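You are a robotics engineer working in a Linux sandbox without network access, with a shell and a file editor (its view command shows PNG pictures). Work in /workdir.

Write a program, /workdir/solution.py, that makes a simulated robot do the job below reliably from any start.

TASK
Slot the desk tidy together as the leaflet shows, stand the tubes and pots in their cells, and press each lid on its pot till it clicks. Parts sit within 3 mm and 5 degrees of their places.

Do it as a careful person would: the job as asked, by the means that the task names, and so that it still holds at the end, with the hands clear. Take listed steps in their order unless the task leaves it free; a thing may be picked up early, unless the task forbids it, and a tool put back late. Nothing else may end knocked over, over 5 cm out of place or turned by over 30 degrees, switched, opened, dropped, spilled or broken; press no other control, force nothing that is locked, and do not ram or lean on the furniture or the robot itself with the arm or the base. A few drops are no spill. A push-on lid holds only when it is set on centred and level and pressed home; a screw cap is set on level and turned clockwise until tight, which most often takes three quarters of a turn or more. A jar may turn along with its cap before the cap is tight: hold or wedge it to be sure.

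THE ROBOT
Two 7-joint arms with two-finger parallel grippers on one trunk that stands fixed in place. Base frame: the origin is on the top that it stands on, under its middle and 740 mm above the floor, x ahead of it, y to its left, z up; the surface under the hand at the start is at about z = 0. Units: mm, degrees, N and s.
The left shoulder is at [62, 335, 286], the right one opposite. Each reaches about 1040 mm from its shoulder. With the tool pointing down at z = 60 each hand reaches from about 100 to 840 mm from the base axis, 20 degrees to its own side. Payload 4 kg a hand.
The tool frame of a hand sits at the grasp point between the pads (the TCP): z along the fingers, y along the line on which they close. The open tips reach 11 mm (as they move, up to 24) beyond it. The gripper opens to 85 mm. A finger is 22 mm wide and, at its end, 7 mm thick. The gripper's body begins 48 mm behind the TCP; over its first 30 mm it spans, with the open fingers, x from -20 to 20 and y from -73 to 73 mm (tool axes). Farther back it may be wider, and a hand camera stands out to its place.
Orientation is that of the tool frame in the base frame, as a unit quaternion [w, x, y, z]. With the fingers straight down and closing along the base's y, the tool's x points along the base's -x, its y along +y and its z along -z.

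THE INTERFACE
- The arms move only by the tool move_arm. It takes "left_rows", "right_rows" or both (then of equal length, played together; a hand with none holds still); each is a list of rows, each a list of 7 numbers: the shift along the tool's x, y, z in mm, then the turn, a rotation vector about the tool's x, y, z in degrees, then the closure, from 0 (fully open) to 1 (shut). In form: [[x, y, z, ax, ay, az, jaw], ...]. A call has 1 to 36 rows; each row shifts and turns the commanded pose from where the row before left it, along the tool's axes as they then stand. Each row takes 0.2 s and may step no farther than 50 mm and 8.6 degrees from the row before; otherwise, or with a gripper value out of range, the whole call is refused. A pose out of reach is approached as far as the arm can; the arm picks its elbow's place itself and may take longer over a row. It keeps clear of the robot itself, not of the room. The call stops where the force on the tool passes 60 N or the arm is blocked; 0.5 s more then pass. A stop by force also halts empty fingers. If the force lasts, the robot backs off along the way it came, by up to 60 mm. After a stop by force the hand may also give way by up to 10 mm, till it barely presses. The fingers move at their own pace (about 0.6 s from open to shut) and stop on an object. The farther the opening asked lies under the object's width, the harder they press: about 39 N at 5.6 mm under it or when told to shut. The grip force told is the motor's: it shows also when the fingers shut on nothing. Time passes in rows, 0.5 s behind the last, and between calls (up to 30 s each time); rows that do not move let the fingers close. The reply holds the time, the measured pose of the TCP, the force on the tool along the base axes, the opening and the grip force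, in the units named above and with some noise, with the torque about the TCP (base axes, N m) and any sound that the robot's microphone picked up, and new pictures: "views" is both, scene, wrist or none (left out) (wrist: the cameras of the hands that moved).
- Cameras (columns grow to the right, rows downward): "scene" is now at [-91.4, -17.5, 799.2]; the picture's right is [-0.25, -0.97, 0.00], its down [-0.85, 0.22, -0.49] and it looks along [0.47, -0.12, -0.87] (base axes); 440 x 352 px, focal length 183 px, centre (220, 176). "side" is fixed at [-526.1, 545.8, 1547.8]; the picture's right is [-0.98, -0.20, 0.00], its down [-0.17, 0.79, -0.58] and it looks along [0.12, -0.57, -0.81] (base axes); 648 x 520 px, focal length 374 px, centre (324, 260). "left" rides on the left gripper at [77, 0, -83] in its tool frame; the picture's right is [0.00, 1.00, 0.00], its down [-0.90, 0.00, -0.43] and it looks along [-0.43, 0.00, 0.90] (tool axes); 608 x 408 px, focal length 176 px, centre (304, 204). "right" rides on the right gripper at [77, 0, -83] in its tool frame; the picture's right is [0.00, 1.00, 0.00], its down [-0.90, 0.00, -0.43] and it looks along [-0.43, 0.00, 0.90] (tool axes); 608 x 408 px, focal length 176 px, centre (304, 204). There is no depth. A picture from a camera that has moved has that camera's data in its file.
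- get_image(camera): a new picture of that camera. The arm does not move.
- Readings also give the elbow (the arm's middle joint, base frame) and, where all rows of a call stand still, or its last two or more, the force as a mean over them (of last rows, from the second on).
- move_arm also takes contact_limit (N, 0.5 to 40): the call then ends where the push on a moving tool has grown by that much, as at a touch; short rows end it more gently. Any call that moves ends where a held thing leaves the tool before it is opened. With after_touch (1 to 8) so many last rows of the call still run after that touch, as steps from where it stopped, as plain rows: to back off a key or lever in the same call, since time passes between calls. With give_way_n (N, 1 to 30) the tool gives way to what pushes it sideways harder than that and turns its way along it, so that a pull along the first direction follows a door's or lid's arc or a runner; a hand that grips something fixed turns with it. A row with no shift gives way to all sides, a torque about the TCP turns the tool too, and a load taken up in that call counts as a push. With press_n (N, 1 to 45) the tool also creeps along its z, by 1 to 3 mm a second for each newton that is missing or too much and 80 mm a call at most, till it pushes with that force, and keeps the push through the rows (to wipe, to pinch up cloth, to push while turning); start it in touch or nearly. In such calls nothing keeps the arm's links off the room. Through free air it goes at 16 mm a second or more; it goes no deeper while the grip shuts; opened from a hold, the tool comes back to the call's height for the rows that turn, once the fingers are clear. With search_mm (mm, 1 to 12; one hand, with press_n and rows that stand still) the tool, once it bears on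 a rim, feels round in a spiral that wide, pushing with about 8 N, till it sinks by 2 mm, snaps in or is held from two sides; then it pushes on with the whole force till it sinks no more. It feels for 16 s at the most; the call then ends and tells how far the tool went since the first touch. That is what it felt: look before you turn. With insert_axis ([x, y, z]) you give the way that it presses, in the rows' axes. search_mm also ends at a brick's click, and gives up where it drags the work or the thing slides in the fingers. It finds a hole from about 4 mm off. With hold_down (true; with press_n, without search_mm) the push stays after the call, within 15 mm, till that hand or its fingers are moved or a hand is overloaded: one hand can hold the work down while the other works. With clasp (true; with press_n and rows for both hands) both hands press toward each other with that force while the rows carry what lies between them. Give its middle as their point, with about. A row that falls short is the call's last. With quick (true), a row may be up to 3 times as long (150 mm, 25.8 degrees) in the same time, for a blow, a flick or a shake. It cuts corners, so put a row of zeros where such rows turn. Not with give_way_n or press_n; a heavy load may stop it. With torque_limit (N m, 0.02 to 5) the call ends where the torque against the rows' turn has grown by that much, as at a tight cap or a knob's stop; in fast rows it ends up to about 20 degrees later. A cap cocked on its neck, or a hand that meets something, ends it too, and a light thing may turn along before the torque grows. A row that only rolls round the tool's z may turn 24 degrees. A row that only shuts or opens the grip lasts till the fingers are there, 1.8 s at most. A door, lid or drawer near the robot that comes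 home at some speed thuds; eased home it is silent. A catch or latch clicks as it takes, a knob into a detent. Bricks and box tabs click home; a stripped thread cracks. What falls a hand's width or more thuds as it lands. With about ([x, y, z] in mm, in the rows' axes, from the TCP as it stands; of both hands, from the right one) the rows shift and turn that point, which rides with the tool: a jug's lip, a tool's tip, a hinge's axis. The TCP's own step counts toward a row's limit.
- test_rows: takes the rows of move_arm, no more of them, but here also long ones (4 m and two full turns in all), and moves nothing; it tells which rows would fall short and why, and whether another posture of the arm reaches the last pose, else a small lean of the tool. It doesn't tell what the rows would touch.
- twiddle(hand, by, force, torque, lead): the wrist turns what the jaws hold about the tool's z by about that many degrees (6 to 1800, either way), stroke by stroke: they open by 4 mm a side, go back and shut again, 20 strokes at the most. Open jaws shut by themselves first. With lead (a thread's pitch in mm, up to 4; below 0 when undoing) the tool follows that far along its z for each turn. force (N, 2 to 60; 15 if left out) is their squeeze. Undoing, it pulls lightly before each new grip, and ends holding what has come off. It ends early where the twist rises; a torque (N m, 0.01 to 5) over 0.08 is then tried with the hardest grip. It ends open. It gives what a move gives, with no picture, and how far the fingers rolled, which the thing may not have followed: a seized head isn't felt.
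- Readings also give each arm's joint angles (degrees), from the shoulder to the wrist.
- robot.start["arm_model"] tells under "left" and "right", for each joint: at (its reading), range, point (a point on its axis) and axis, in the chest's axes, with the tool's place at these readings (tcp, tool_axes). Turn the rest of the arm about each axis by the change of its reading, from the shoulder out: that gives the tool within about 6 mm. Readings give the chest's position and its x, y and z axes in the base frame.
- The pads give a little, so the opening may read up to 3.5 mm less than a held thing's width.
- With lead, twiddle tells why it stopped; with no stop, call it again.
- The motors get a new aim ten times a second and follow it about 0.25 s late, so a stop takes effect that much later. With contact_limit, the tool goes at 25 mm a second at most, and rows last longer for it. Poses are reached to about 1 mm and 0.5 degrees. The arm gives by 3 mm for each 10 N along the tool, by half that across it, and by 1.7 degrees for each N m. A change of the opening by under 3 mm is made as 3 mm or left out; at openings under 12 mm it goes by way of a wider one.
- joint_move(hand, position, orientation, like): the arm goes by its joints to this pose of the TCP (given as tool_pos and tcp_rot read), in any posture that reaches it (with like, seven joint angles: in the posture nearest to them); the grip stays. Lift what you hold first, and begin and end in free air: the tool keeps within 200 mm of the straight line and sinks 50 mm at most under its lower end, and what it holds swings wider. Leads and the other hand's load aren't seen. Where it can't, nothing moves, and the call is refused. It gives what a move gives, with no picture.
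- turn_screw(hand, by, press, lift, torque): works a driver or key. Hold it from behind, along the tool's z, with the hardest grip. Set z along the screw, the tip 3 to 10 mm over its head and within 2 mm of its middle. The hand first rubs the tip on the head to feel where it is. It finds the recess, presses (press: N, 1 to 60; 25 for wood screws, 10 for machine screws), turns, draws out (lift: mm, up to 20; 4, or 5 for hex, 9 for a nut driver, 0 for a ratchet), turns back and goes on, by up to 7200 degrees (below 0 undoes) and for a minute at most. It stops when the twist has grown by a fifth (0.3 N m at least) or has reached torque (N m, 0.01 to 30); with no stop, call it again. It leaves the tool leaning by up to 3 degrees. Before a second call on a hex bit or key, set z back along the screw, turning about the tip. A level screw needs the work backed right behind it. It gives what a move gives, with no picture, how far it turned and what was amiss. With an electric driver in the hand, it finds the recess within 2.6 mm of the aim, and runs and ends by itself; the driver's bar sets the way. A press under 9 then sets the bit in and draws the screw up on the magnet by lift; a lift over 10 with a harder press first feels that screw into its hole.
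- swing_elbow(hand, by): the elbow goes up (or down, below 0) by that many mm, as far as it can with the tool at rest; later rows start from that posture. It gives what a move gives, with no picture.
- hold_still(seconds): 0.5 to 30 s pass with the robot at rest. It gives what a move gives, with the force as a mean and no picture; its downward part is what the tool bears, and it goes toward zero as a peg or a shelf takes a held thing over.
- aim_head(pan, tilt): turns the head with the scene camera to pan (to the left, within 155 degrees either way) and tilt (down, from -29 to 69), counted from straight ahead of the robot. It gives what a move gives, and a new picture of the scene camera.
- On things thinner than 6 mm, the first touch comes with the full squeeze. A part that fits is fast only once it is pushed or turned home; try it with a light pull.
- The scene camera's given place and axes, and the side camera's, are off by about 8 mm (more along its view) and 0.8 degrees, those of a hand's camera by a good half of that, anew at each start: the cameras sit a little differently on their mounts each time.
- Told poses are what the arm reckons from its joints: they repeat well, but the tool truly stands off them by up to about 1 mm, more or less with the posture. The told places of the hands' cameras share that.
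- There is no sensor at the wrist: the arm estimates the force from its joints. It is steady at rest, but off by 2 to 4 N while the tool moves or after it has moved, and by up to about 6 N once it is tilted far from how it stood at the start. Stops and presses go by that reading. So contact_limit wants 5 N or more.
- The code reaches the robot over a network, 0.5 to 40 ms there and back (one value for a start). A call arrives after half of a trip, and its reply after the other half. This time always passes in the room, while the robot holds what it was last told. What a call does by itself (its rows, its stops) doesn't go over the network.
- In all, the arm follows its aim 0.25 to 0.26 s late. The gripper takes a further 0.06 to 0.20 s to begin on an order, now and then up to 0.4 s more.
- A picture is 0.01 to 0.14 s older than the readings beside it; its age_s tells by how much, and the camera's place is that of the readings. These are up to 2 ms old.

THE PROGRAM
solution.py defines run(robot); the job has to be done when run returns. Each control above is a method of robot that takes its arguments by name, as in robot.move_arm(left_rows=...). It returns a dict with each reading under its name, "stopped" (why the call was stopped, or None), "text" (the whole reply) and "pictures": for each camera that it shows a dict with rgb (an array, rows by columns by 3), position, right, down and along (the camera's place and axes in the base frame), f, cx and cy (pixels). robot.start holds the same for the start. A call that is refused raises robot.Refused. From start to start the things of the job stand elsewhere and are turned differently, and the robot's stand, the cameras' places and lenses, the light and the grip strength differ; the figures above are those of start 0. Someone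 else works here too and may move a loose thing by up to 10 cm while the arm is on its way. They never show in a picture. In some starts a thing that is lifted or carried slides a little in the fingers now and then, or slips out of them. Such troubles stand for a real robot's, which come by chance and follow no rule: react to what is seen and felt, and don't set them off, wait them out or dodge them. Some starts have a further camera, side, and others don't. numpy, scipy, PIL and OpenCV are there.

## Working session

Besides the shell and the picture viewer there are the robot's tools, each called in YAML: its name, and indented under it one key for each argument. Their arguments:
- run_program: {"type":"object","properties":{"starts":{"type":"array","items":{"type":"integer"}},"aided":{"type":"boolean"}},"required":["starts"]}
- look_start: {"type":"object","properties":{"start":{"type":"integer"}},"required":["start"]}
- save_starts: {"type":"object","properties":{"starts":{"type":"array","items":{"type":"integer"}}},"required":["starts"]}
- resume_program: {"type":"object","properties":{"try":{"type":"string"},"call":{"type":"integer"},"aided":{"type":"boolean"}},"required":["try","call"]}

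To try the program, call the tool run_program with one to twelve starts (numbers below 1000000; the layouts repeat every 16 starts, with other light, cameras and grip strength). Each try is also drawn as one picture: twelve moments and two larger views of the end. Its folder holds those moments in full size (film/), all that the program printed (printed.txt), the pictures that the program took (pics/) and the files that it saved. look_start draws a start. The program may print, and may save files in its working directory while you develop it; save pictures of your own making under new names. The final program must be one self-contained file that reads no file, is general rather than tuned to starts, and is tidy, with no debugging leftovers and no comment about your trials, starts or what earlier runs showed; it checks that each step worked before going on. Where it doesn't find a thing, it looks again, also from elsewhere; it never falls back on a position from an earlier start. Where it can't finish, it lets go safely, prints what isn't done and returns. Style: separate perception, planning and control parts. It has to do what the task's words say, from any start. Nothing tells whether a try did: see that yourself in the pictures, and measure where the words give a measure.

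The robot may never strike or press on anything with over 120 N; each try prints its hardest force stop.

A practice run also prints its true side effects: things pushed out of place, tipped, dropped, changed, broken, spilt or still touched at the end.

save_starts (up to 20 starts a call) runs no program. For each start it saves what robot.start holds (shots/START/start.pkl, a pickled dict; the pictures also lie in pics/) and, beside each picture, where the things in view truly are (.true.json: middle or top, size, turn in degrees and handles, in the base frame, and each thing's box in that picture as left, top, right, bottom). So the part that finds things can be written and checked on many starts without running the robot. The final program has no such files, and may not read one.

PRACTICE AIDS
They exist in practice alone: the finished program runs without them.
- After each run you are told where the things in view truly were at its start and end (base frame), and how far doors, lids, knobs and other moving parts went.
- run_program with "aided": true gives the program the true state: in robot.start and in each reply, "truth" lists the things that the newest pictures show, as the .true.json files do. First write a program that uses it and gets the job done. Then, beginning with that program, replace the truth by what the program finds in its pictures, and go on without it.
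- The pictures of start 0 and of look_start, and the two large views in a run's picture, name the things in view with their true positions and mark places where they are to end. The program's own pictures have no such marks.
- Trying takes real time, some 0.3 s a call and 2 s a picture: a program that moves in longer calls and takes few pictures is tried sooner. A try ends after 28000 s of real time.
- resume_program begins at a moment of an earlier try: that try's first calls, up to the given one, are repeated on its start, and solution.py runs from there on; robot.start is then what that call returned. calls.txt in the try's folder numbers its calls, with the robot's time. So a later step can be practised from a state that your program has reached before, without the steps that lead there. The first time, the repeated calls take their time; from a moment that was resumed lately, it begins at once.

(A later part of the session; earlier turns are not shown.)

View /workdir/pics/m.png

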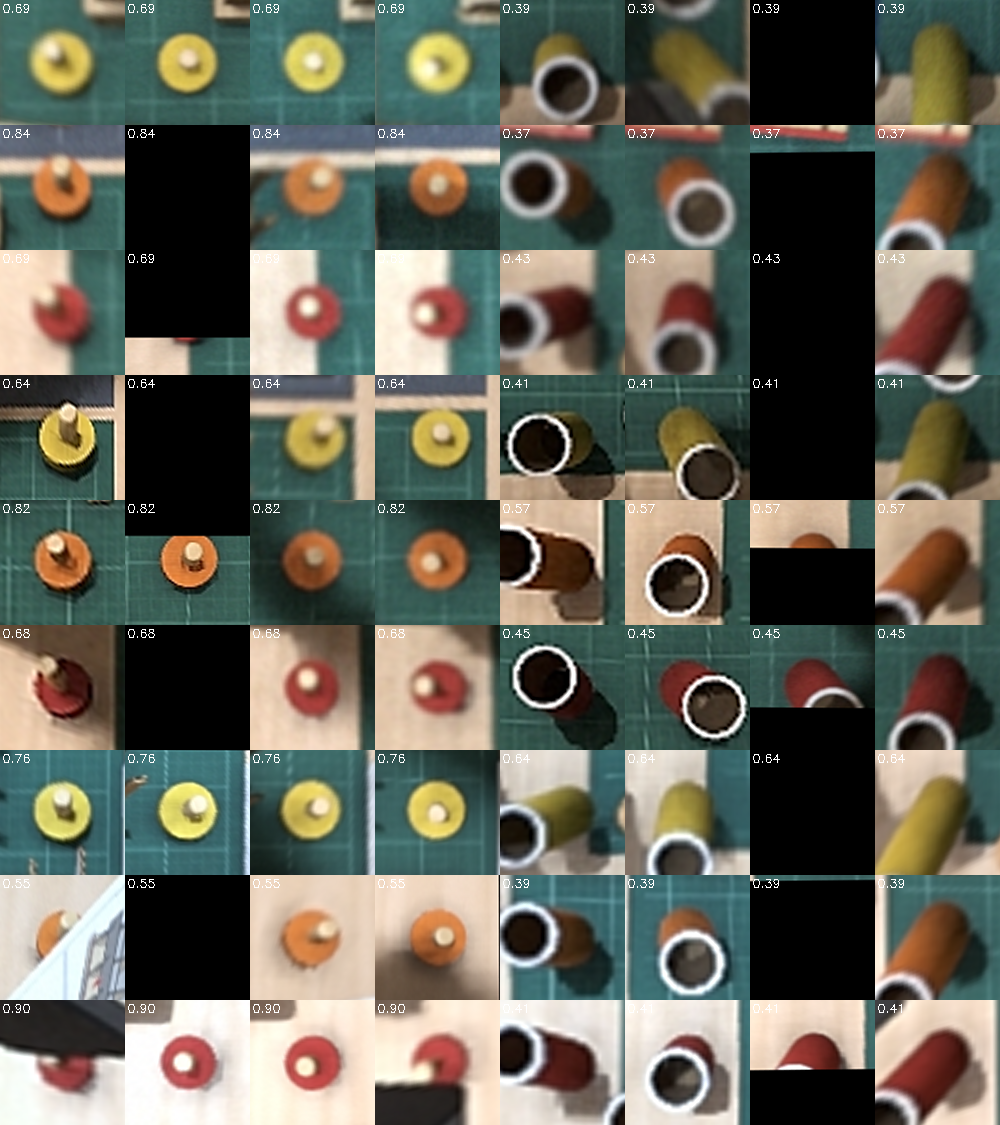

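```bash
cd /workdir; cat > dev/t2.py <<'E'
from dv import *
NAME={p:p.name.replace(' tube',' pen tube').replace(' pot',' little pot' if p in POTS else ' pot') for p in PARTS}
def cylinder(r,z0,z1,n=32): return np.r_[circle(r,z0,n),circle(r,z1,n)]
def held_edges(part):
    def edges(view,pose):
        if isinstance(part,Lid): return silhouette(view,pose,[cylinder(CUP_RADIUS,PLUG,LID_DISC)],chroma(part),WALL,2.0)
        w=silhouette(view,pose,[cylinder(CUP_RADIUS,0,part.height)],chroma(part),WALL,3.0)
        return w[w.points[:,2]<part.height-6]+top_edges(part)
    return edges
ims=[]
for s in (16,20,21,28):
    V=views((12,s))
    for i,v in enumerate(V):
        if i<16 or not (41<v.opening<45 or 14<v.opening<16.5): continue
        for p in TUBES+POTS+LIDS:
            t=[t for t in v.truth if t['name']==NAME[p] and np.linalg.norm(np.array(t['centre'][:2])-v.tool.pos[:2])<25 and abs(t['foot_top_z'][1]-v.tool.pos[2])<20 and (isinstance(p,Lid)==(v.opening<20))]
            if not t: continue
            t=t[0]; g=level(*t['centre'][:2],t['centre'][2]-p.height/2,v.tool.heading)
            f=fit_edges([v],held_edges(p),g.nudged([1,0,1,0,0,0]),(6,1,6,1,8,0) if isinstance(p,Cup) else (6,1,6,0,2,0),(5,3,2),contrast=0.12)
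            d=g.inverse()@f.pose
            print(s,i,p.name,'z',round(g.pos[2]),'foot',d.pos,'mid',d.apply([0,0,p.height/2])-[0,0,p.height/2],'rot',turn_vector(d.rot)[:2],'true tilt',t['tilt'],f'{f.share():.2f}',f.count(INNER_RIM),f.count(OUTER_RIM),f.count(WALL))
            if s==16 and i in(62,68,74,80,86,92,98,104):
                m=f.matches[0]; ims.append(pic(v,2.5,(229,130,379,330),gain=1.4,pts=[(f.pose.apply(m.edges.points),(255,0,0)),(m.pixels,(0,255,255))]))
save('pics/m.png',ims,4)
E
python3 dev/t2.py | awk '{print}' | cut -c1-170 | grep -v " z [0-1] " | head -90
```

```text
16 61 purple tube z 68 foot [ 3.67 -0.68 -2.03] mid [ 2.85 -0.88 -2.03] rot [ 0.26 -1.06] true tilt 0 0.81 33 17 44
16 62 purple tube z 85 foot [ 0.91  0.19 -0.73] mid [ 0.94 -0.25 -0.74] rot [0.57 0.03] true tilt 1 0.80 33 15 43
16 67 teal tube z 142 foot [ 2.74  1.5  -0.79] mid [ 2.    0.83 -0.8 ] rot [ 0.77 -0.86] true tilt 1 0.78 33 17 43
16 68 teal tube z 85 foot [1.07 0.32 0.44] mid [0.7  0.05 0.44] rot [ 0.32 -0.43] true tilt 1 0.74 33 19 36
16 73 blue tube z 143 foot [ 2.47 -0.11 -1.44] mid [ 1.81 -0.23 -1.44] rot [ 0.12 -0.67] true tilt 0 0.67 34 16 37
16 74 blue tube z 85 foot [ 2.49  0.8  -0.76] mid [ 1.76  0.78 -0.76] rot [ 0.03 -0.75] true tilt 0 0.72 33 17 43
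16 79 yellow pot z 141 foot [-1.86  1.27  2.14] mid [-1.3   0.28  2.12] rot [1.83 1.04] true tilt 1 0.87 37 24 30
16 80 yellow pot z 71 foot [ 1.27  0.69 -0.55] mid [ 0.82  0.42 -0.56] rot [ 0.49 -0.83] true tilt 1 0.82 37 20 29
16 85 orange pot z 142 foot [ 1.58 -0.04 -1.57] mid [ 1.39 -0.1  -1.57] rot [ 0.11 -0.35] true tilt 0 0.77 37 18 30
16 86 orange pot z 72 foot [ 2.13  0.26 -2.15] mid [ 1.91  0.06 -2.15] rot [ 0.38 -0.39] true tilt 0 0.78 37 16 31
16 91 red pot z 142 foot [ 2.12  0.62 -1.59] mid [ 2.06  0.5  -1.59] rot [ 0.23 -0.11] true tilt 1 0.85 37 15 41
16 92 red pot z 71 foot [ 2.15 -0.2  -1.17] mid [ 2.16 -0.25 -1.17] rot [0.09 0.01] true tilt 1 0.81 36 11 42
16 97 orange pot lid z 141 foot [ 2.76 -1.21 -2.3 ] mid [ 1.58 -1.21 -2.36] rot [-0.   -5.24] true tilt 0 0.67 0 0 22
16 98 orange pot lid z 83 foot [ 7.18  0.5  -5.35] mid [ 0.06  0.5  -7.47] rot [ -0.   -33.18] true tilt 0 0.97 0 0 31
16 103 red pot lid z 142 foot [ 1.52 -0.94 -2.73] mid [ 1.27 -0.94 -2.73] rot [-0.   -1.11] true tilt 1 0.85 0 0 28
16 104 red pot lid z 84 foot [ 3.75 -0.06 -6.65] mid [ 2.25 -0.06 -6.73] rot [-0.   -6.61] true tilt 1 0.89 0 0 31
20 97 purple tube z 141 foot [ 0.34 -1.21 -0.05] mid [-0.11 -0.99 -0.06] rot [-0.29 -0.59] true tilt 1 0.81 33 26 33
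20 98 purple tube z 85 foot [ 3.   -0.42  2.06] mid [ 0.78 -0.26  2.01] rot [-0.2  -2.89] true tilt 1 0.67 27 11 37
20 99 purple tube z 20 foot [ 2.32 -0.55 -0.67] mid [ 1.81 -0.41 -0.67] rot [-0.19 -0.66] true tilt 0 0.75 34 26 26
20 100 purple tube z 87 foot [0.13 0.27 0.09] mid [0.14 0.42 0.09] rot [-0.2   0.02] true tilt 0 0.79 34 10 47
20 105 teal tube z 142 foot [0.87 0.92 1.61] mid [0.17 0.87 1.61] rot [ 0.06 -0.81] true tilt 0 0.92 31 25 53
20 106 teal tube z 85 foot [ 0.82  0.06 -0.44] mid [ 0.88  0.07 -0.44] rot [-0.01  0.07] true tilt 0 0.82 14 27 57
20 111 blue tube z 141 foot [-0.24  0.64 -0.12] mid [ 0.71  0.37 -0.13] rot [0.28 0.98] true tilt 1 0.80 14 23 66
20 112 blue tube z 85 foot [-1.24  0.81  0.22] mid [0.04 0.69 0.21] rot [0.12 1.31] true tilt 1 0.74 14 22 60
20 117 yellow pot z 142 foot [0.82 0.61 1.07] mid [0.08 0.42 1.06] rot [ 0.36 -1.36] true tilt 1 0.93 36 24 39
20 118 yellow pot z 71 foot [ 0.76 -0.31  1.03] mid [ 0.11 -0.03  1.02] rot [-0.53 -1.19] true tilt 0 0.92 36 27 34
20 119 yellow pot z 20 foot [ 2.93 -0.11  0.36] mid [ 1.95 -0.06  0.35] rot [-0.1  -1.81] true tilt 0 0.86 36 26 27
20 120 yellow pot z 73 foot [ 0.78 -0.59  1.07] mid [ 0.3  -0.3   1.07] rot [-0.54 -0.89] true tilt 0 0.92 36 24 36
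20 131 red pot z 143 foot [-0.2  -0.03  3.17] mid [-1.23  0.15  3.15] rot [-0.33 -1.92] true tilt 1 0.68 30 16 24
20 132 red pot z 71 foot [ 0.27 -0.15  0.27] mid [0.12 0.01 0.27] rot [-0.28 -0.27] true tilt 1 0.88 36 28 31
20 137 orange pot lid z 143 foot [-1.52  0.51  2.21] mid [0.03 0.51 2.12] rot [0.   6.84] true tilt 1 0.84 0 0 26
20 138 orange pot lid z 83 foot [ 1.07 -0.47 -0.47] mid [ 1.46 -0.47 -0.48] rot [-0.    1.69] true tilt 1 0.84 0 0 26
20 143 red pot lid z 141 foot [-1.66  0.28  2.64] mid [-0.84  0.28  2.61] rot [0.  3.6] true tilt 1 0.94 0 0 31
20 144 red pot lid z 83 foot [ 0.67 -0.09  1.88] mid [ 1.05 -0.09  1.87] rot [-0.    1.68] true tilt 1 1.00 0 0 33
21 61 purple tube z 142 foot [ 0.58 -0.51 -0.97] mid [ 0.08 -0.71 -0.97] rot [ 0.26 -0.65] true tilt 0 0.83 32 15 48
21 62 purple tube z 85 foot [ 0.04 -0.69  0.03] mid [-0.18 -0.7   0.03] rot [ 0.02 -0.28] true tilt 0 0.81 32 15 45
21 67 teal tube z 143 foot [-0.03  0.11  3.85] mid [-0.86  0.67  3.84] rot [-0.64 -0.95] true tilt 1 0.78 27 12 50
21 68 teal tube z 86 foot [ 1.5  -0.01 -1.3 ] mid [ 1.55  0.76 -1.31] rot [-0.88  0.06] true tilt 1 0.83 33 14 51
21 73 blue tube z 142 foot [ 0.72 -0.36  4.4 ] mid [-0.52  0.04  4.39] rot [-0.41 -1.27] true tilt 0 0.71 26 10 51
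21 74 blue tube z 137 foot [ 1.82 -0.26  4.24] mid [0.09 0.25 4.22] rot [-0.53 -1.77] true tilt 0 0.67 26 7 49
21 75 blue tube z 108 foot [-1.41  0.64  4.69] mid [-1.43  0.34  4.69] rot [ 0.3  -0.02] true tilt 1 0.71 29 7 51
21 76 blue tube z 107 foot [-1.49  0.84  4.83] mid [-1.53  0.5   4.83] rot [ 0.36 -0.04] true tilt 1 0.72 29 8 51
21 77 blue tube z 98 foot [-1.98  1.14  4.44] mid [-1.54  0.77  4.44] rot [0.38 0.44] true tilt 2 0.70 30 8 48
21 78 blue tube z 98 foot [-1.95  1.35  4.27] mid [-1.47  0.91  4.26] rot [0.45 0.48] true tilt 2 0.74 29 8 54
21 79 blue tube z 82 foot [-1.47  1.12  5.08] mid [-0.38  0.32  5.07] rot [0.82 1.12] true tilt 3 0.67 29 14 39
21 80 blue tube z 82 foot [-1.49  1.18  4.89] mid [-0.35  0.33  4.87] rot [0.87 1.16] true tilt 3 0.71 28 14 45
21 81 blue tube z 79 foot [-2.28  2.89  6.11] mid [-2.46  0.24  6.04] rot [ 2.72 -0.19] true tilt 2 0.76 25 14 50
21 82 blue tube z 79 foot [-1.96  2.47  5.77] mid [-2.2   0.02  5.71] rot [ 2.51 -0.24] true tilt 2 0.78 25 14 52
21 83 blue tube z 79 foot [0.38 3.95 5.47] mid [-1.61  0.67  5.34] rot [ 3.36 -2.04] true tilt 3 0.74 25 12 48
21 88 yellow pot z 42 foot [ 1.47 -0.58  0.58] mid [ 0.62 -0.34  0.56] rot [-0.44 -1.56] true tilt 0 0.96 35 27 39
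21 89 yellow pot z 71 foot [1.4  0.7  0.04] mid [1.01 0.17 0.03] rot [ 0.99 -0.72] true tilt 0 0.83 36 19 31
21 94 orange pot z 141 foot [ 1.54 -0.7   0.63] mid [ 1.05 -1.07  0.62] rot [ 0.69 -0.9 ] true tilt 1 0.85 37 24 31
21 95 orange pot z 71 foot [1.62 0.55 0.67] mid [ 1.01 -0.28  0.65] rot [ 1.54 -1.13] true tilt 1 0.89 38 25 32
21 100 red pot z 142 foot [ 2.35 -0.05 -1.21] mid [ 2.11  0.16 -1.21] rot [-0.4  -0.44] true tilt 1 0.85 37 15 40
21 101 red pot z 142 foot [ 3.04 -0.22  0.51] mid [1.88 0.02 0.48] rot [-0.44 -2.16] true tilt 1 0.70 25 18 32
21 102 red pot z 127 foot [1.15 0.88 2.32] mid [0.4  0.74 2.31] rot [ 0.26 -1.38] true tilt 1 0.68 27 12 31
21 103 red pot z 127 foot [4.83 0.12 1.64] mid [2.98 0.3  1.58] rot [-0.34 -3.43] true tilt 2 0.73 30 13 31
21 104 red pot z 118 foot [-3.22  2.48  0.54] mid [-1.3   1.26  0.46] rot [2.25 3.56] true tilt 3 0.76 33 13 35
21 105 red pot z 118 foot [-2.4   2.7  -0.21] mid [-0.61  1.37 -0.29] rot [2.47 3.32] true tilt 3 0.75 34 12 34
21 106 red pot z 115 foot [-3.88 -0.85  5.21] mid [-3.43 -0.71  5.21] rot [-0.26  0.84] true tilt 2 0.62 28 11 23
21 107 red pot z 115 foot [ 0.7  -0.03  2.94] mid [ 0.1  -0.28  2.94] rot [ 0.46 -1.11] true tilt 1 0.66 30 12 25
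21 108 red pot z 115 foot [ 3.82 -0.08 -1.93] mid [ 3.35  0.11 -1.94] rot [-0.35 -0.87] true tilt 0 0.73 34 13 27
21 109 red pot z 115 foot [-0.33  0.51 -0.02] mid [ 0.11  0.43 -0.03] rot [0.15 0.81] true tilt 0 0.64 35 11 19
21 110 red pot z 115 foot [ 2.97 -0.18 -1.72] mid [ 2.46 -0.08 -1.72] rot [-0.19 -0.95] true tilt 0 0.74 34 13 28
21 115 orange pot lid z 142 foot [ 1.57 -0.83 -0.32] mid [ 1.44 -0.83 -0.32] rot [-0.   -0.56] true tilt 1 1.00 0 0 33
21 116 orange pot lid z 142 foot [ 1.86 -0.49 -0.8 ] mid [ 1.67 -0.49 -0.8 ] rot [ 0.   -0.83] true tilt 1 1.00 0 0 33
21 121 red pot lid z 142 foot [ 1.78  0.89 -3.3 ] mid [ 1.89  0.89 -3.3 ] rot [0.   0.46] true tilt 2 0.94 0 0 31
21 122 red pot lid z 83 foot [ 1.54 -0.27 -2.58] mid [ 1.72 -0.27 -2.58] rot [0.  0.8] true tilt 2 0.82 0 0 27
28 61 purple tube z 142 foot [ 2.11  0.47 -0.98] mid [ 1.66  0.42 -0.98] rot [ 0.07 -0.59] true tilt 0 0.79 34 12 45
28 62 purple tube z 85 foot [ 1.26  0.11 -0.58] mid [ 1.    0.11 -0.58] rot [ 0.   -0.34] true tilt 0 0.92 33 21 50
28 67 teal tube z 142 foot [ 2.92  0.42 -0.9 ] mid [ 2.19  0.32 -0.91] rot [ 0.12 -0.83] true tilt 0 0.81 34 13 49
28 68 teal tube z 85 foot [ 4.55  0.11 -1.47] mid [ 3.1   0.19 -1.49] rot [-0.09 -1.66] true tilt 0 0.84 34 17 49
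28 73 blue tube z 142 foot [ 1.39  0.86 -0.18] mid [ 1.17  0.47 -0.18] rot [ 0.39 -0.23] true tilt 0 0.79 33 11 55
28 74 blue tube z 115 foot [ 1.14  0.09 -0.77] mid [ 1.4  -0.16 -0.77] rot [0.26 0.27] true tilt 1 0.74 33 11 49
28 75 blue tube z 73 foot [-1.32 -0.81  0.06] mid [ 0.35 -0.66  0.04] rot [-0.15  1.7 ] true tilt 1 0.75 33 17 44
28 76 blue tube z 76 foot [-0.79 -0.74  0.6 ] mid [ 0.56 -0.6   0.59] rot [-0.15  1.38] true tilt 1 0.74 33 16 44
28 77 blue tube z 67 foot [-1.84 -1.68  0.06] mid [-0.17 -1.33  0.03] rot [-0.36  1.71] true tilt 1 0.73 33 20 38
28 78 blue tube z 72 foot [-6.2  -0.47  1.57] mid [-3.02 -0.64  1.48] rot [0.17 3.25] true tilt 1 0.67 32 13 39
28 79 blue tube z 78 foot [-0.79  0.61 -0.36] mid [ 0.04 -0.92 -0.38] rot [1.56 0.85] true tilt 2 0.78 34 17 46
28 80 blue tube z 78 foot [-0.72  0.53  0.35] mid [ 0.33 -0.86  0.33] rot [1.42 1.08] true tilt 2 0.73 34 16 41
28 81 blue tube z 76 foot [-0.06  0.44  0.35] mid [ 0.29 -0.91  0.33] rot [1.38 0.35] true tilt 2 0.72 33 15 42
28 82 blue tube z 80 foot [-0.58  0.37  0.69] mid [ 0.08 -0.47  0.68] rot [0.86 0.68] true tilt 2 0.68 33 17 34
28 83 blue tube z 78 foot [-0.76  0.74  0.32] mid [-0.16 -0.44  0.31] rot [1.21 0.62] true tilt 2 0.74 33 14 46
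28 88 yellow pot z 142 foot [ 2.32  0.72 -1.33] mid [ 2.21  0.82 -1.33] rot [-0.18 -0.21] true tilt 0 0.95 37 23 44
28 89 yellow pot z 72 foot [ 3.34  0.24 -2.  ] mid [ 3.09  0.44 -2.  ] rot [-0.38 -0.46] true tilt 1 0.82 38 15 38
28 94 orange pot z 142 foot [ 1.67 -0.01 -1.25] mid [ 1.16 -0.15 -1.25] rot [ 0.27 -0.93] true tilt 1 0.82 36 27 26
28 95 orange pot z 72 foot [ 0.75 -1.16 -0.74] mid [ 0.45 -0.8  -0.74] rot [-0.66 -0.56] true tilt 0 0.91 36 25 36
28 100 red pot z 142 foot [ 1.19  0.35 -1.19] mid [ 0.76  0.08 -1.2 ] rot [ 0.49 -0.8 ] true tilt 0 0.83 37 15 39
28 101 red pot z 70 foot [ 2.29 -0.27 -1.1 ] mid [ 1.7  -0.36 -1.11] rot [ 0.16 -1.09] true tilt 0 0.78 37 17 31
28 102 red pot z 50 foot [ 3.97 -0.97  1.21] mid [ 1.43 -0.25  1.09] rot [-1.32 -4.7 ] true tilt 9 0.45 20 2 28
```

View /workdir/pics/m.png

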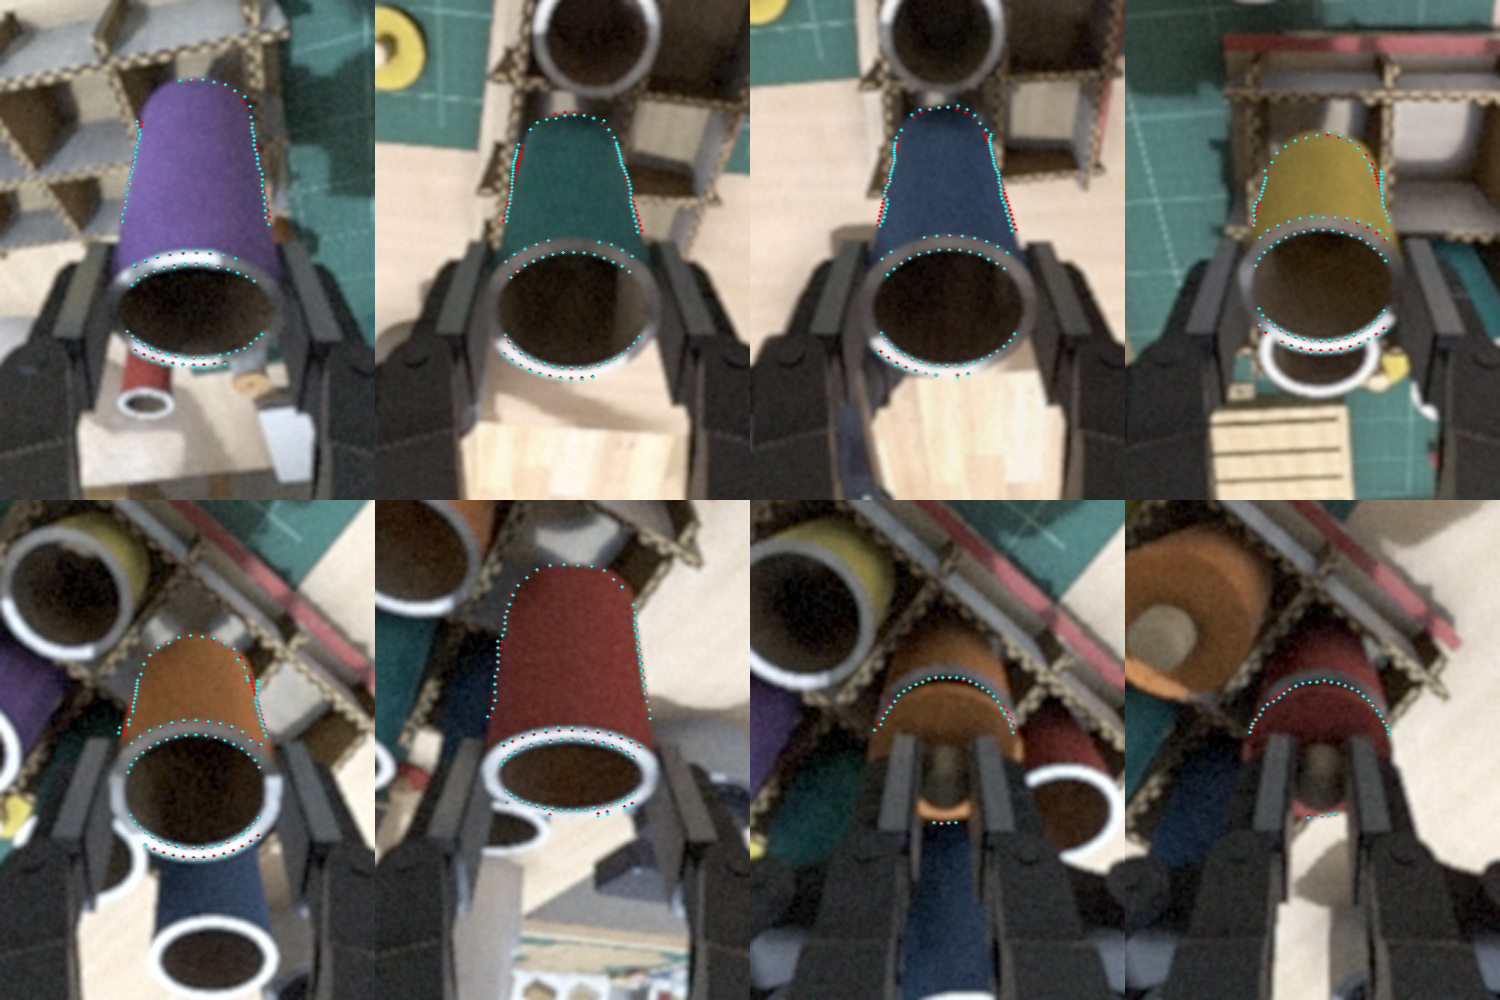

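```bash
cd /workdir; cat > dev/t2.py <<'E'
from dv import *
NAME={p:p.name.replace(' tube',' pen tube').replace(' pot',' little pot' if p in POTS else ' pot') for p in PARTS}
for p in SLOPING: NAME[p]='sloping panel'
def true_pose(p,t,base):
    if isinstance(p,Panel): return level(*t['centre'][:2],t['foot_top_z'][0],t['yaw']+(90 if p in SLOTTED else 0))
    return level(*t['centre'][:2],t['centre'][2]-p.height/2)
rng=np.random.default_rng(0)
import pickle
res={}
bad=[]
for s in (16,20,21,28):
    V=views((12,s))
    for i,v in enumerate(V):
        b=[t for t in v.truth if t['name']=='grooved base']
        if i<16 or not b: continue
        base=level(*b[0]['centre'][:2],0,b[0]['yaw'])
        if np.linalg.norm(v.tool.pos[:2]-base.pos[:2])>95: continue
        bl=[];used=[]
        for t in v.truth:
            ps=[p for p in PARTS if NAME[p]==t['name']]
            if ps and t['tilt']<20:
                P=true_pose(ps[0],t,base); bl.append(Solid(P.apply(ps[0].corners())))
                if ps[0] in SLOPING and P.pos[2]<9: used.append(base.local(P.pos)[0])
        e=BASE_EDGES
        for u in used: e=e[~((e.label==GROOVE_EDGE)&(np.abs(e.points[:,0]-u)<5))]
        G=base.nudged([*rng.normal(0,1.2,2),0,0,0,rng.normal(0,0.4)])
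        for name,kw in dict(wide=dict(slack=(20,20,0,0,0,10),reaches=(5,3,2)),narrow=dict(slack=(2,2,0,0,0,1),reaches=(2.5,2,1.5)),narrow2=dict(slack=(2,2,0,0,0,1),reaches=(2.5,2,1.5),contrast=0.12)).items():
            f=fit_edges([v],e,G,blockers=bl,**kw); d=base.local(f.pose.pos)
            res.setdefault(name,[]).append([s,i,d[0],d[1],wrap(f.pose.yaw-base.yaw),f.share(),f.count(),len(bl)])
            if name=='narrow' and np.hypot(*d[:2])>1.7: bad.append((np.hypot(*d[:2]),v,f,i,s))
for n,r in res.items():
    r=np.array(r); e=np.hypot(r[:,2],r[:,3]); print(n,len(r),'err pct',np.percentile(e,[50,80,95,99]),'share',np.percentile(r[:,5],[2,10,50]),'count',np.percentile(r[:,6],[2,10,50]))
    if n!='wide': print(r[e>1.7][:,:7])
bad.sort(key=lambda b:-b[0])
save('pics/m.png',[pic(v,2,(160,20,450,300),gain=1.4,pts=[(f.pose.apply(f.matches[0].edges.points),(255,0,0)),(f.matches[0].pixels,(0,255,255))],text=f'{s} {i} {e:.1f}') for e,v,f,i,s in bad[:6]],3)
E
python3 dev/t2.py
```

```text
wide 263 err pct [0.81 1.19 1.75 2.93] share [0.58 0.71 0.86] count [ 20.48  63.2  109.  ]
narrow 263 err pct [0.79 1.2  1.94 3.96] share [0.51 0.71 0.86] count [ 18.24  65.   108.  ]
[[ 16.    50.     4.     0.54  -0.28   0.81  81.  ]
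 [ 16.    73.     2.16  -0.22   0.09   0.77  93.  ]
 [ 16.    92.    -2.7    0.78  -0.05   0.92  84.  ]
 [ 16.   103.    -1.71   0.37  -0.05   0.88  93.  ]
 [ 16.   104.    -1.71   0.76  -0.04   0.86  89.  ]
 [ 16.   107.     2.71  -0.17   0.09   0.76  83.  ]
 [ 20.    71.    -0.81  -1.56   0.43   0.72 154.  ]
 [ 20.    73.    -0.34   2.93   0.58   0.33  69.  ]
 [ 20.    77.     3.6   -1.53   0.52   0.5  115.  ]
 [ 20.    91.    -4.62   0.16   0.43   0.54  77.  ]
 [ 20.    93.     0.4   -1.96   0.09   0.75 168.  ]
 [ 20.   112.    -3.36  -2.     0.08   0.46  90.  ]
 [ 20.   147.     0.72  -1.61  -0.24   0.82 147.  ]
 [ 21.    62.    -0.69   2.4   -0.03   0.85  64.  ]
 [ 21.    63.    -0.36   1.91   0.24   0.95  79.  ]
 [ 21.    90.     1.06   1.38  -0.14   0.99 122.  ]
 [ 28.    90.    -0.42  -2.44   0.22   0.     0.  ]
 [ 28.   100.    -1.75   0.44   0.5    0.72  58.  ]
 [ 28.   107.    -1.74  -0.06  -0.43   1.    38.  ]
 [ 28.   109.    -2.16   0.06   0.55   1.    30.  ]
 [ 28.   110.     0.69   4.41  -0.13   0.1    2.  ]]
narrow2 263 err pct [0.8  1.19 1.86 3.18] share [0.43 0.66 0.84] count [ 18.24  59.   101.  ]
[[ 16.    50.     3.82   0.55  -0.27   0.78  78.  ]
 [ 16.    73.     2.02  -0.18   0.03   0.67  80.  ]
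 [ 16.    92.    -2.7    0.82  -0.05   0.9   82.  ]
 [ 16.   103.    -1.71   0.36  -0.05   0.87  92.  ]
 [ 16.   104.    -1.71   0.77  -0.05   0.83  86.  ]
 [ 20.    69.    -0.63   3.06   0.5    0.29  59.  ]
 [ 20.    71.    -0.82  -1.55   0.42   0.7  150.  ]
 [ 20.    73.    -0.32   2.82   0.57   0.3   63.  ]
 [ 20.    91.    -4.63   0.1    0.46   0.48  69.  ]
 [ 20.    93.     0.36  -2.05   0.13   0.72 162.  ]
 [ 20.   112.    -2.51  -2.1    0.14   0.42  83.  ]
 [ 20.   147.     0.7   -1.63  -0.23   0.81 145.  ]
 [ 21.    62.    -0.7    2.4   -0.03   0.85  64.  ]
 [ 21.    63.    -0.32   1.91   0.25   0.94  78.  ]
 [ 21.    90.     1.06   1.38  -0.14   0.99 122.  ]
 [ 28.    90.    -0.42  -2.44   0.22   0.     0.  ]
 [ 28.   100.    -1.75   0.45   0.5    0.69  56.  ]
 [ 28.   107.    -1.74  -0.06  -0.43   1.    38.  ]
 [ 28.   109.    -2.16   0.06   0.55   1.    30.  ]
 [ 28.   110.     0.69   2.86   0.08   0.     0.  ]]
```

View /workdir/pics/m.png

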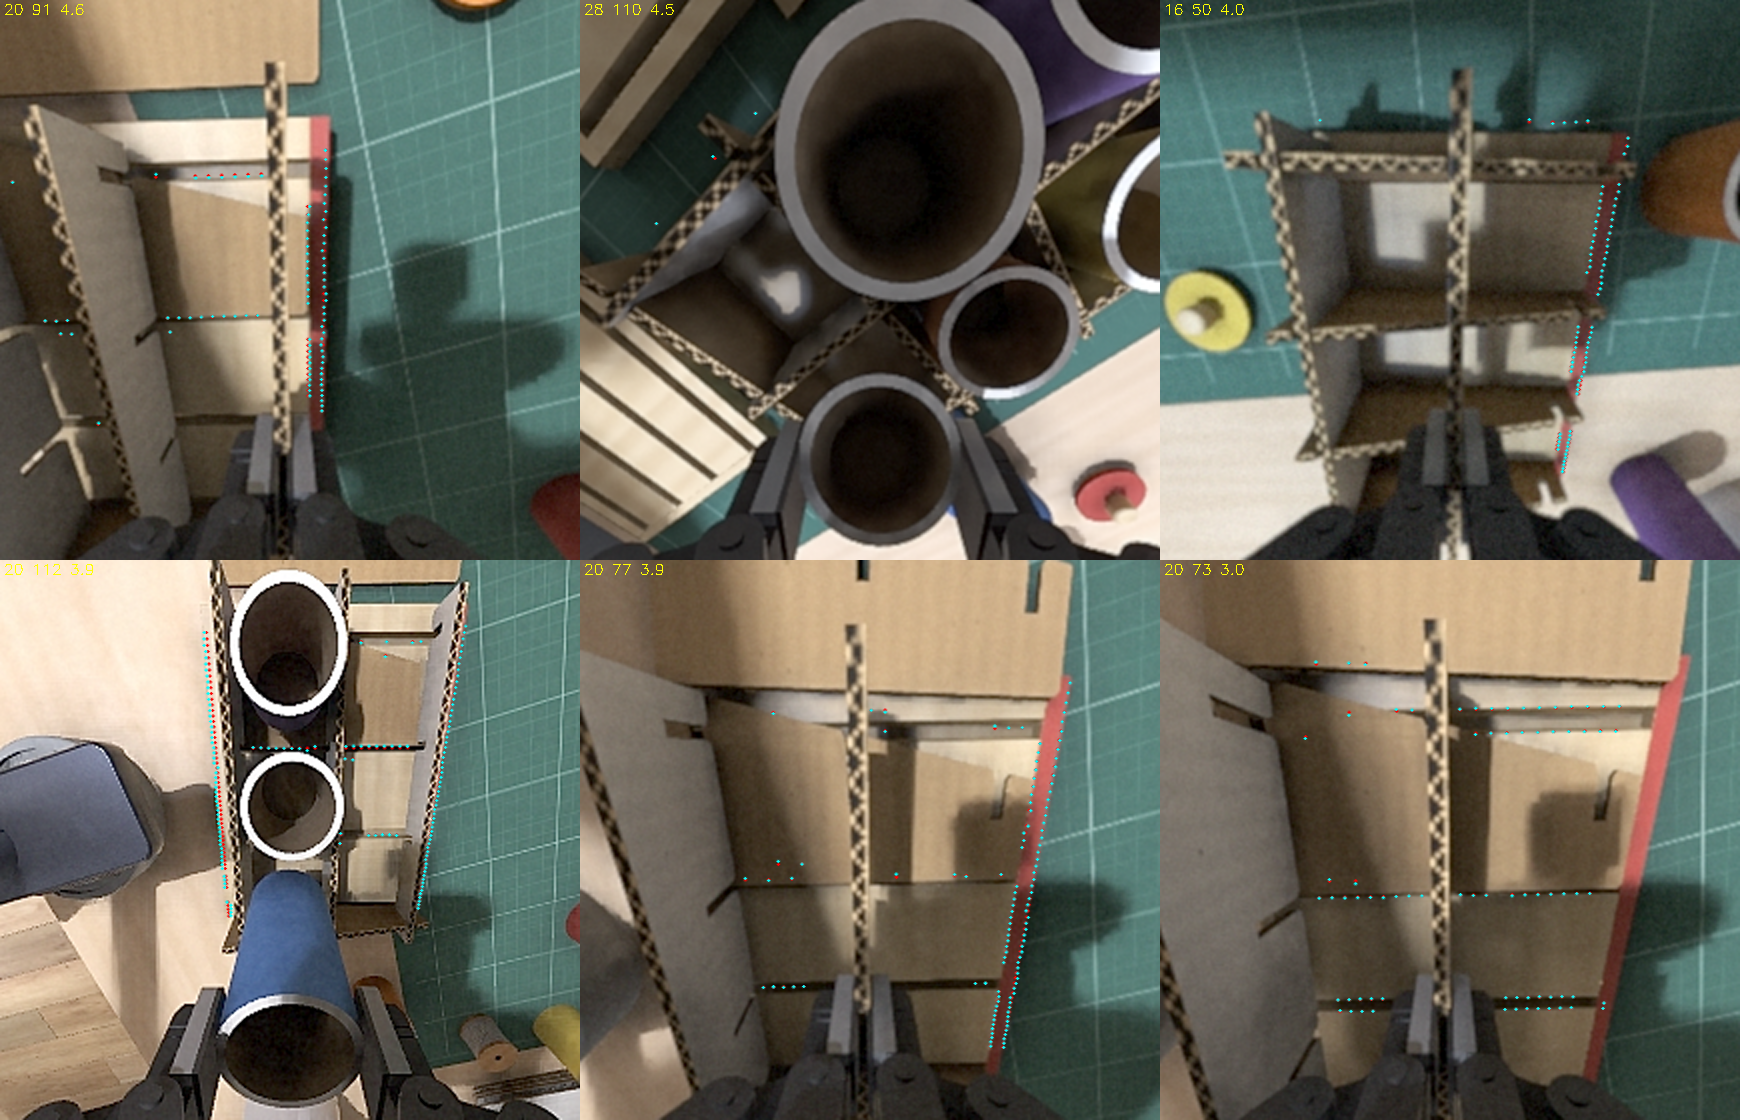

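```bash
cd /workdir; cat > dev/t2.py <<'E'
from dv import *
NAME={p:p.name.replace(' tube',' pen tube').replace(' pot',' little pot' if p in POTS else ' pot') for p in PARTS}
for p in SLOPING: NAME[p]='sloping panel'
def true_pose(p,t,base):
    if isinstance(p,Panel): return level(*t['centre'][:2],t['foot_top_z'][0],t['yaw']+(90 if p in SLOTTED else 0))
    return level(*t['centre'][:2],t['centre'][2]-p.height/2)
rng=np.random.default_rng(0)
res={}
def remix(e,m):
    e=e[np.ones(len(e),bool)]; e.mix=e.mix.copy(); e.mix[np.isin(e.label,(SIDE_EDGE,BACK_EDGE))]=m; return e
for s in (16,20,21,28):
    V=views((12,s))
    for i,v in enumerate(V):
        b=[t for t in v.truth if t['name']=='grooved base']
        if i<16 or not b or (s==20 and i>30) or (s==28 and i>101): continue
        base=level(*b[0]['centre'][:2],0,b[0]['yaw'])
        if np.linalg.norm(v.tool.pos[:2]-base.pos[:2])>95: continue
        bl=[];used=[]
        for t in v.truth:
            ps=[p for p in PARTS if NAME[p]==t['name']]
            if ps and t['tilt']<20:
                P=true_pose(ps[0],t,base); bl.append(Solid(P.apply(ps[0].corners())))
                if ps[0] in SLOPING and P.pos[2]<9: used.append(base.local(P.pos)[0])
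        e=BASE_EDGES
        for u in used: e=e[~((e.label==GROOVE_EDGE)&(np.abs(e.points[:,0]-u)<5))]
        G=base.nudged([*rng.normal(0,1.2,2),0,0,0,rng.normal(0,0.4)])
        out=e[np.isin(e.label,(SIDE_EDGE,BACK_EDGE))]
        for name,E in dict(plain=e,half=remix(e,(1,-.5,0)),both=e+remix(out,(1,-1,0)),both2=e+remix(out,(1,-.7,0))).items():
          for rn,reach in dict(w=(4,3,2),n=(3,2,1.5)).items():
            f=fit_edges([v],E,G,(2,2,0,0,0,1),reach,blockers=bl); d=base.local(f.pose.pos)
            res.setdefault(name+rn,[]).append([s,i,d[0],d[1],wrap(f.pose.yaw-base.yaw),f.share(),f.count(),len(bl)])
for n,r in res.items():
    r=np.array(r); e=np.hypot(r[:,2],r[:,3]); print(n,len(r),'err pct',np.percentile(e,[50,80,95,99,100]),'share',np.percentile(r[:,5],[2,10,50]),'count',np.percentile(r[:,6],[2,10,50]), r[e>2][:,:2].tolist())
E
python3 dev/t2.py
```

```text
plainw 163 err pct [0.8  1.16 1.75 3.55 5.92] share [0.69 0.74 0.95] count [25.4 64.  93. ] [[16.0, 92.0], [21.0, 56.0], [21.0, 62.0], [21.0, 103.0], [28.0, 55.0]]
plainn 163 err pct [0.84 1.2  1.94 5.21 8.19] share [0.67 0.74 0.94] count [25.4 63.2 92. ] [[16.0, 92.0], [16.0, 107.0], [21.0, 56.0], [21.0, 62.0], [21.0, 103.0], [28.0, 55.0], [28.0, 95.0]]
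halfw 163 err pct [0.86 1.19 1.79 2.68 4.97] share [0.64 0.78 0.96] count [25.4 62.4 95. ] [[16.0, 92.0], [21.0, 56.0], [21.0, 62.0], [21.0, 63.0], [21.0, 103.0], [28.0, 55.0]]
halfn 163 err pct [0.88 1.22 1.86 3.72 8.19] share [0.63 0.78 0.95] count [25.4 60.4 95. ] [[16.0, 92.0], [21.0, 56.0], [21.0, 62.0], [21.0, 63.0], [21.0, 103.0], [28.0, 55.0], [28.0, 95.0]]
bothw 163 err pct [0.9  1.29 1.84 2.69 2.8 ] share [0.59 0.71 0.84] count [ 41.08  91.2  133.  ] [[16.0, 92.0], [21.0, 56.0], [21.0, 62.0], [21.0, 63.0], [21.0, 103.0], [21.0, 125.0], [28.0, 55.0]]
bothn 163 err pct [0.9  1.26 1.87 3.46 8.2 ] share [0.57 0.7  0.84] count [ 40.32  91.   134.  ] [[16.0, 92.0], [21.0, 56.0], [21.0, 62.0], [21.0, 63.0], [21.0, 103.0], [21.0, 125.0], [28.0, 55.0], [28.0, 95.0]]
both2w 163 err pct [0.85 1.24 1.78 2.68 4.2 ] share [0.65 0.77 0.93] count [ 47.92  93.2  136.  ] [[16.0, 92.0], [21.0, 56.0], [21.0, 62.0], [21.0, 63.0], [21.0, 103.0], [28.0, 55.0]]
both2n 163 err pct [0.86 1.25 1.86 3.42 8.19] share [0.61 0.78 0.93] count [ 47.92  92.   135.  ] [[16.0, 92.0], [21.0, 56.0], [21.0, 62.0], [21.0, 63.0], [21.0, 103.0], [28.0, 55.0], [28.0, 95.0]]
```

```bash
cd /workdir; cat > dev/t2.py <<'E'
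from dv import *
ims=[]
for s in (20,28,16):
    V=views((12,s)); T=truth(s); y=T['low slotted panel']['centre'][1]
    for r,P in zip(RACKS,(level(355,y+212,0,-90),level(470,y,0,0))):
      for p in r.panels:
        Q=P@r.seat(p)
        for i,v in enumerate(V):
            if i>=16 and 13<v.opening<15 and v.tool.pos[2]<100 and np.linalg.norm(v.tool.pos[:2]-Q.pos[:2])<5:
                al=np.arange(-100,100,1/7.5); xs=np.arange(-4,4,1/7.5)
                pts=np.stack(np.broadcast_arrays(xs[:,None],al[None],p.top(al)[None]),-1)
                im=np.clip(v.pick(v.rgb,v.project(Q.apply(pts)),cv2.INTER_CUBIC),0,255); im=(255*(im/255)**.7).astype(np.uint8)
                for g in range(-90,100,10): cv2.line(im,(int((g+100)*7.5),0),(int((g+100)*7.5),6 if g else 14),(0,255,255))
                cv2.putText(im,f'{s} {p.name}',(2,50),0,.4,(255,255,0)); ims.append(im)
                pat=flute_pattern(v,p,v.tool.inverse()@Q,al)[0]; m=v.sees(Q.apply(pts[30]))&(np.abs(al)<p.half_length)
                per=np.arange(5,12,.02); z=(pat*m)@np.exp(2j*np.pi*al[:,None]/per)/m.sum(); k=np.abs(z).argmax(); z8=(pat*m)@np.exp(2j*np.pi*al/8)/m.sum()
                print(s,p.name,round(v.tool.heading),round(per[k],2),round(abs(z[k]),2),round(np.degrees(np.angle(z[k]))),'at 8:',round(abs(z8),2),round(np.degrees(np.angle(z8)))); break
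save('pics/m.png',ims,1)
E
python3 dev/t2.py
```

```text
20 sloping panel 1 -180 7.4 0.5 -42 at 8: 0.13 134
20 sloping panel 2 -180 7.38 0.49 -47 at 8: 0.1 120
20 sloping panel 3 -180 7.36 0.52 -29 at 8: 0.1 132
20 sloping panel 4 -180 7.38 0.52 -27 at 8: 0.12 155
20 low slotted panel 90 7.66 0.51 -83 at 8: 0.03 -134
20 medium slotted panel 90 7.66 0.54 -132 at 8: 0.03 -147
20 tall slotted panel -90 7.66 0.64 134 at 8: 0.04 -20
28 sloping panel 1 -180 7.34 0.52 -37 at 8: 0.13 161
28 sloping panel 2 -180 7.38 0.52 -56 at 8: 0.11 110
28 sloping panel 3 0 7.36 0.41 -40 at 8: 0.02 -163
28 sloping panel 4 0 7.4 0.42 -43 at 8: 0.07 177
28 low slotted panel -270 7.64 0.64 -108 at 8: 0.09 51
28 medium slotted panel -270 7.62 0.65 -164 at 8: 0.12 0
28 tall slotted panel -270 7.64 0.65 162 at 8: 0.08 -25
16 sloping panel 1 0 7.34 0.53 -61 at 8: 0.03 175
16 sloping panel 2 0 7.34 0.55 -80 at 8: 0.07 149
16 sloping panel 3 0 7.38 0.56 -65 at 8: 0.05 144
16 sloping panel 4 0 7.36 0.53 -70 at 8: 0.04 159
16 low slotted panel -270 7.6 0.61 -114 at 8: 0.03 64
16 medium slotted panel -270 7.62 0.6 -173 at 8: 0.07 1
16 tall slotted panel -270 7.62 0.62 140 at 8: 0.06 5
```

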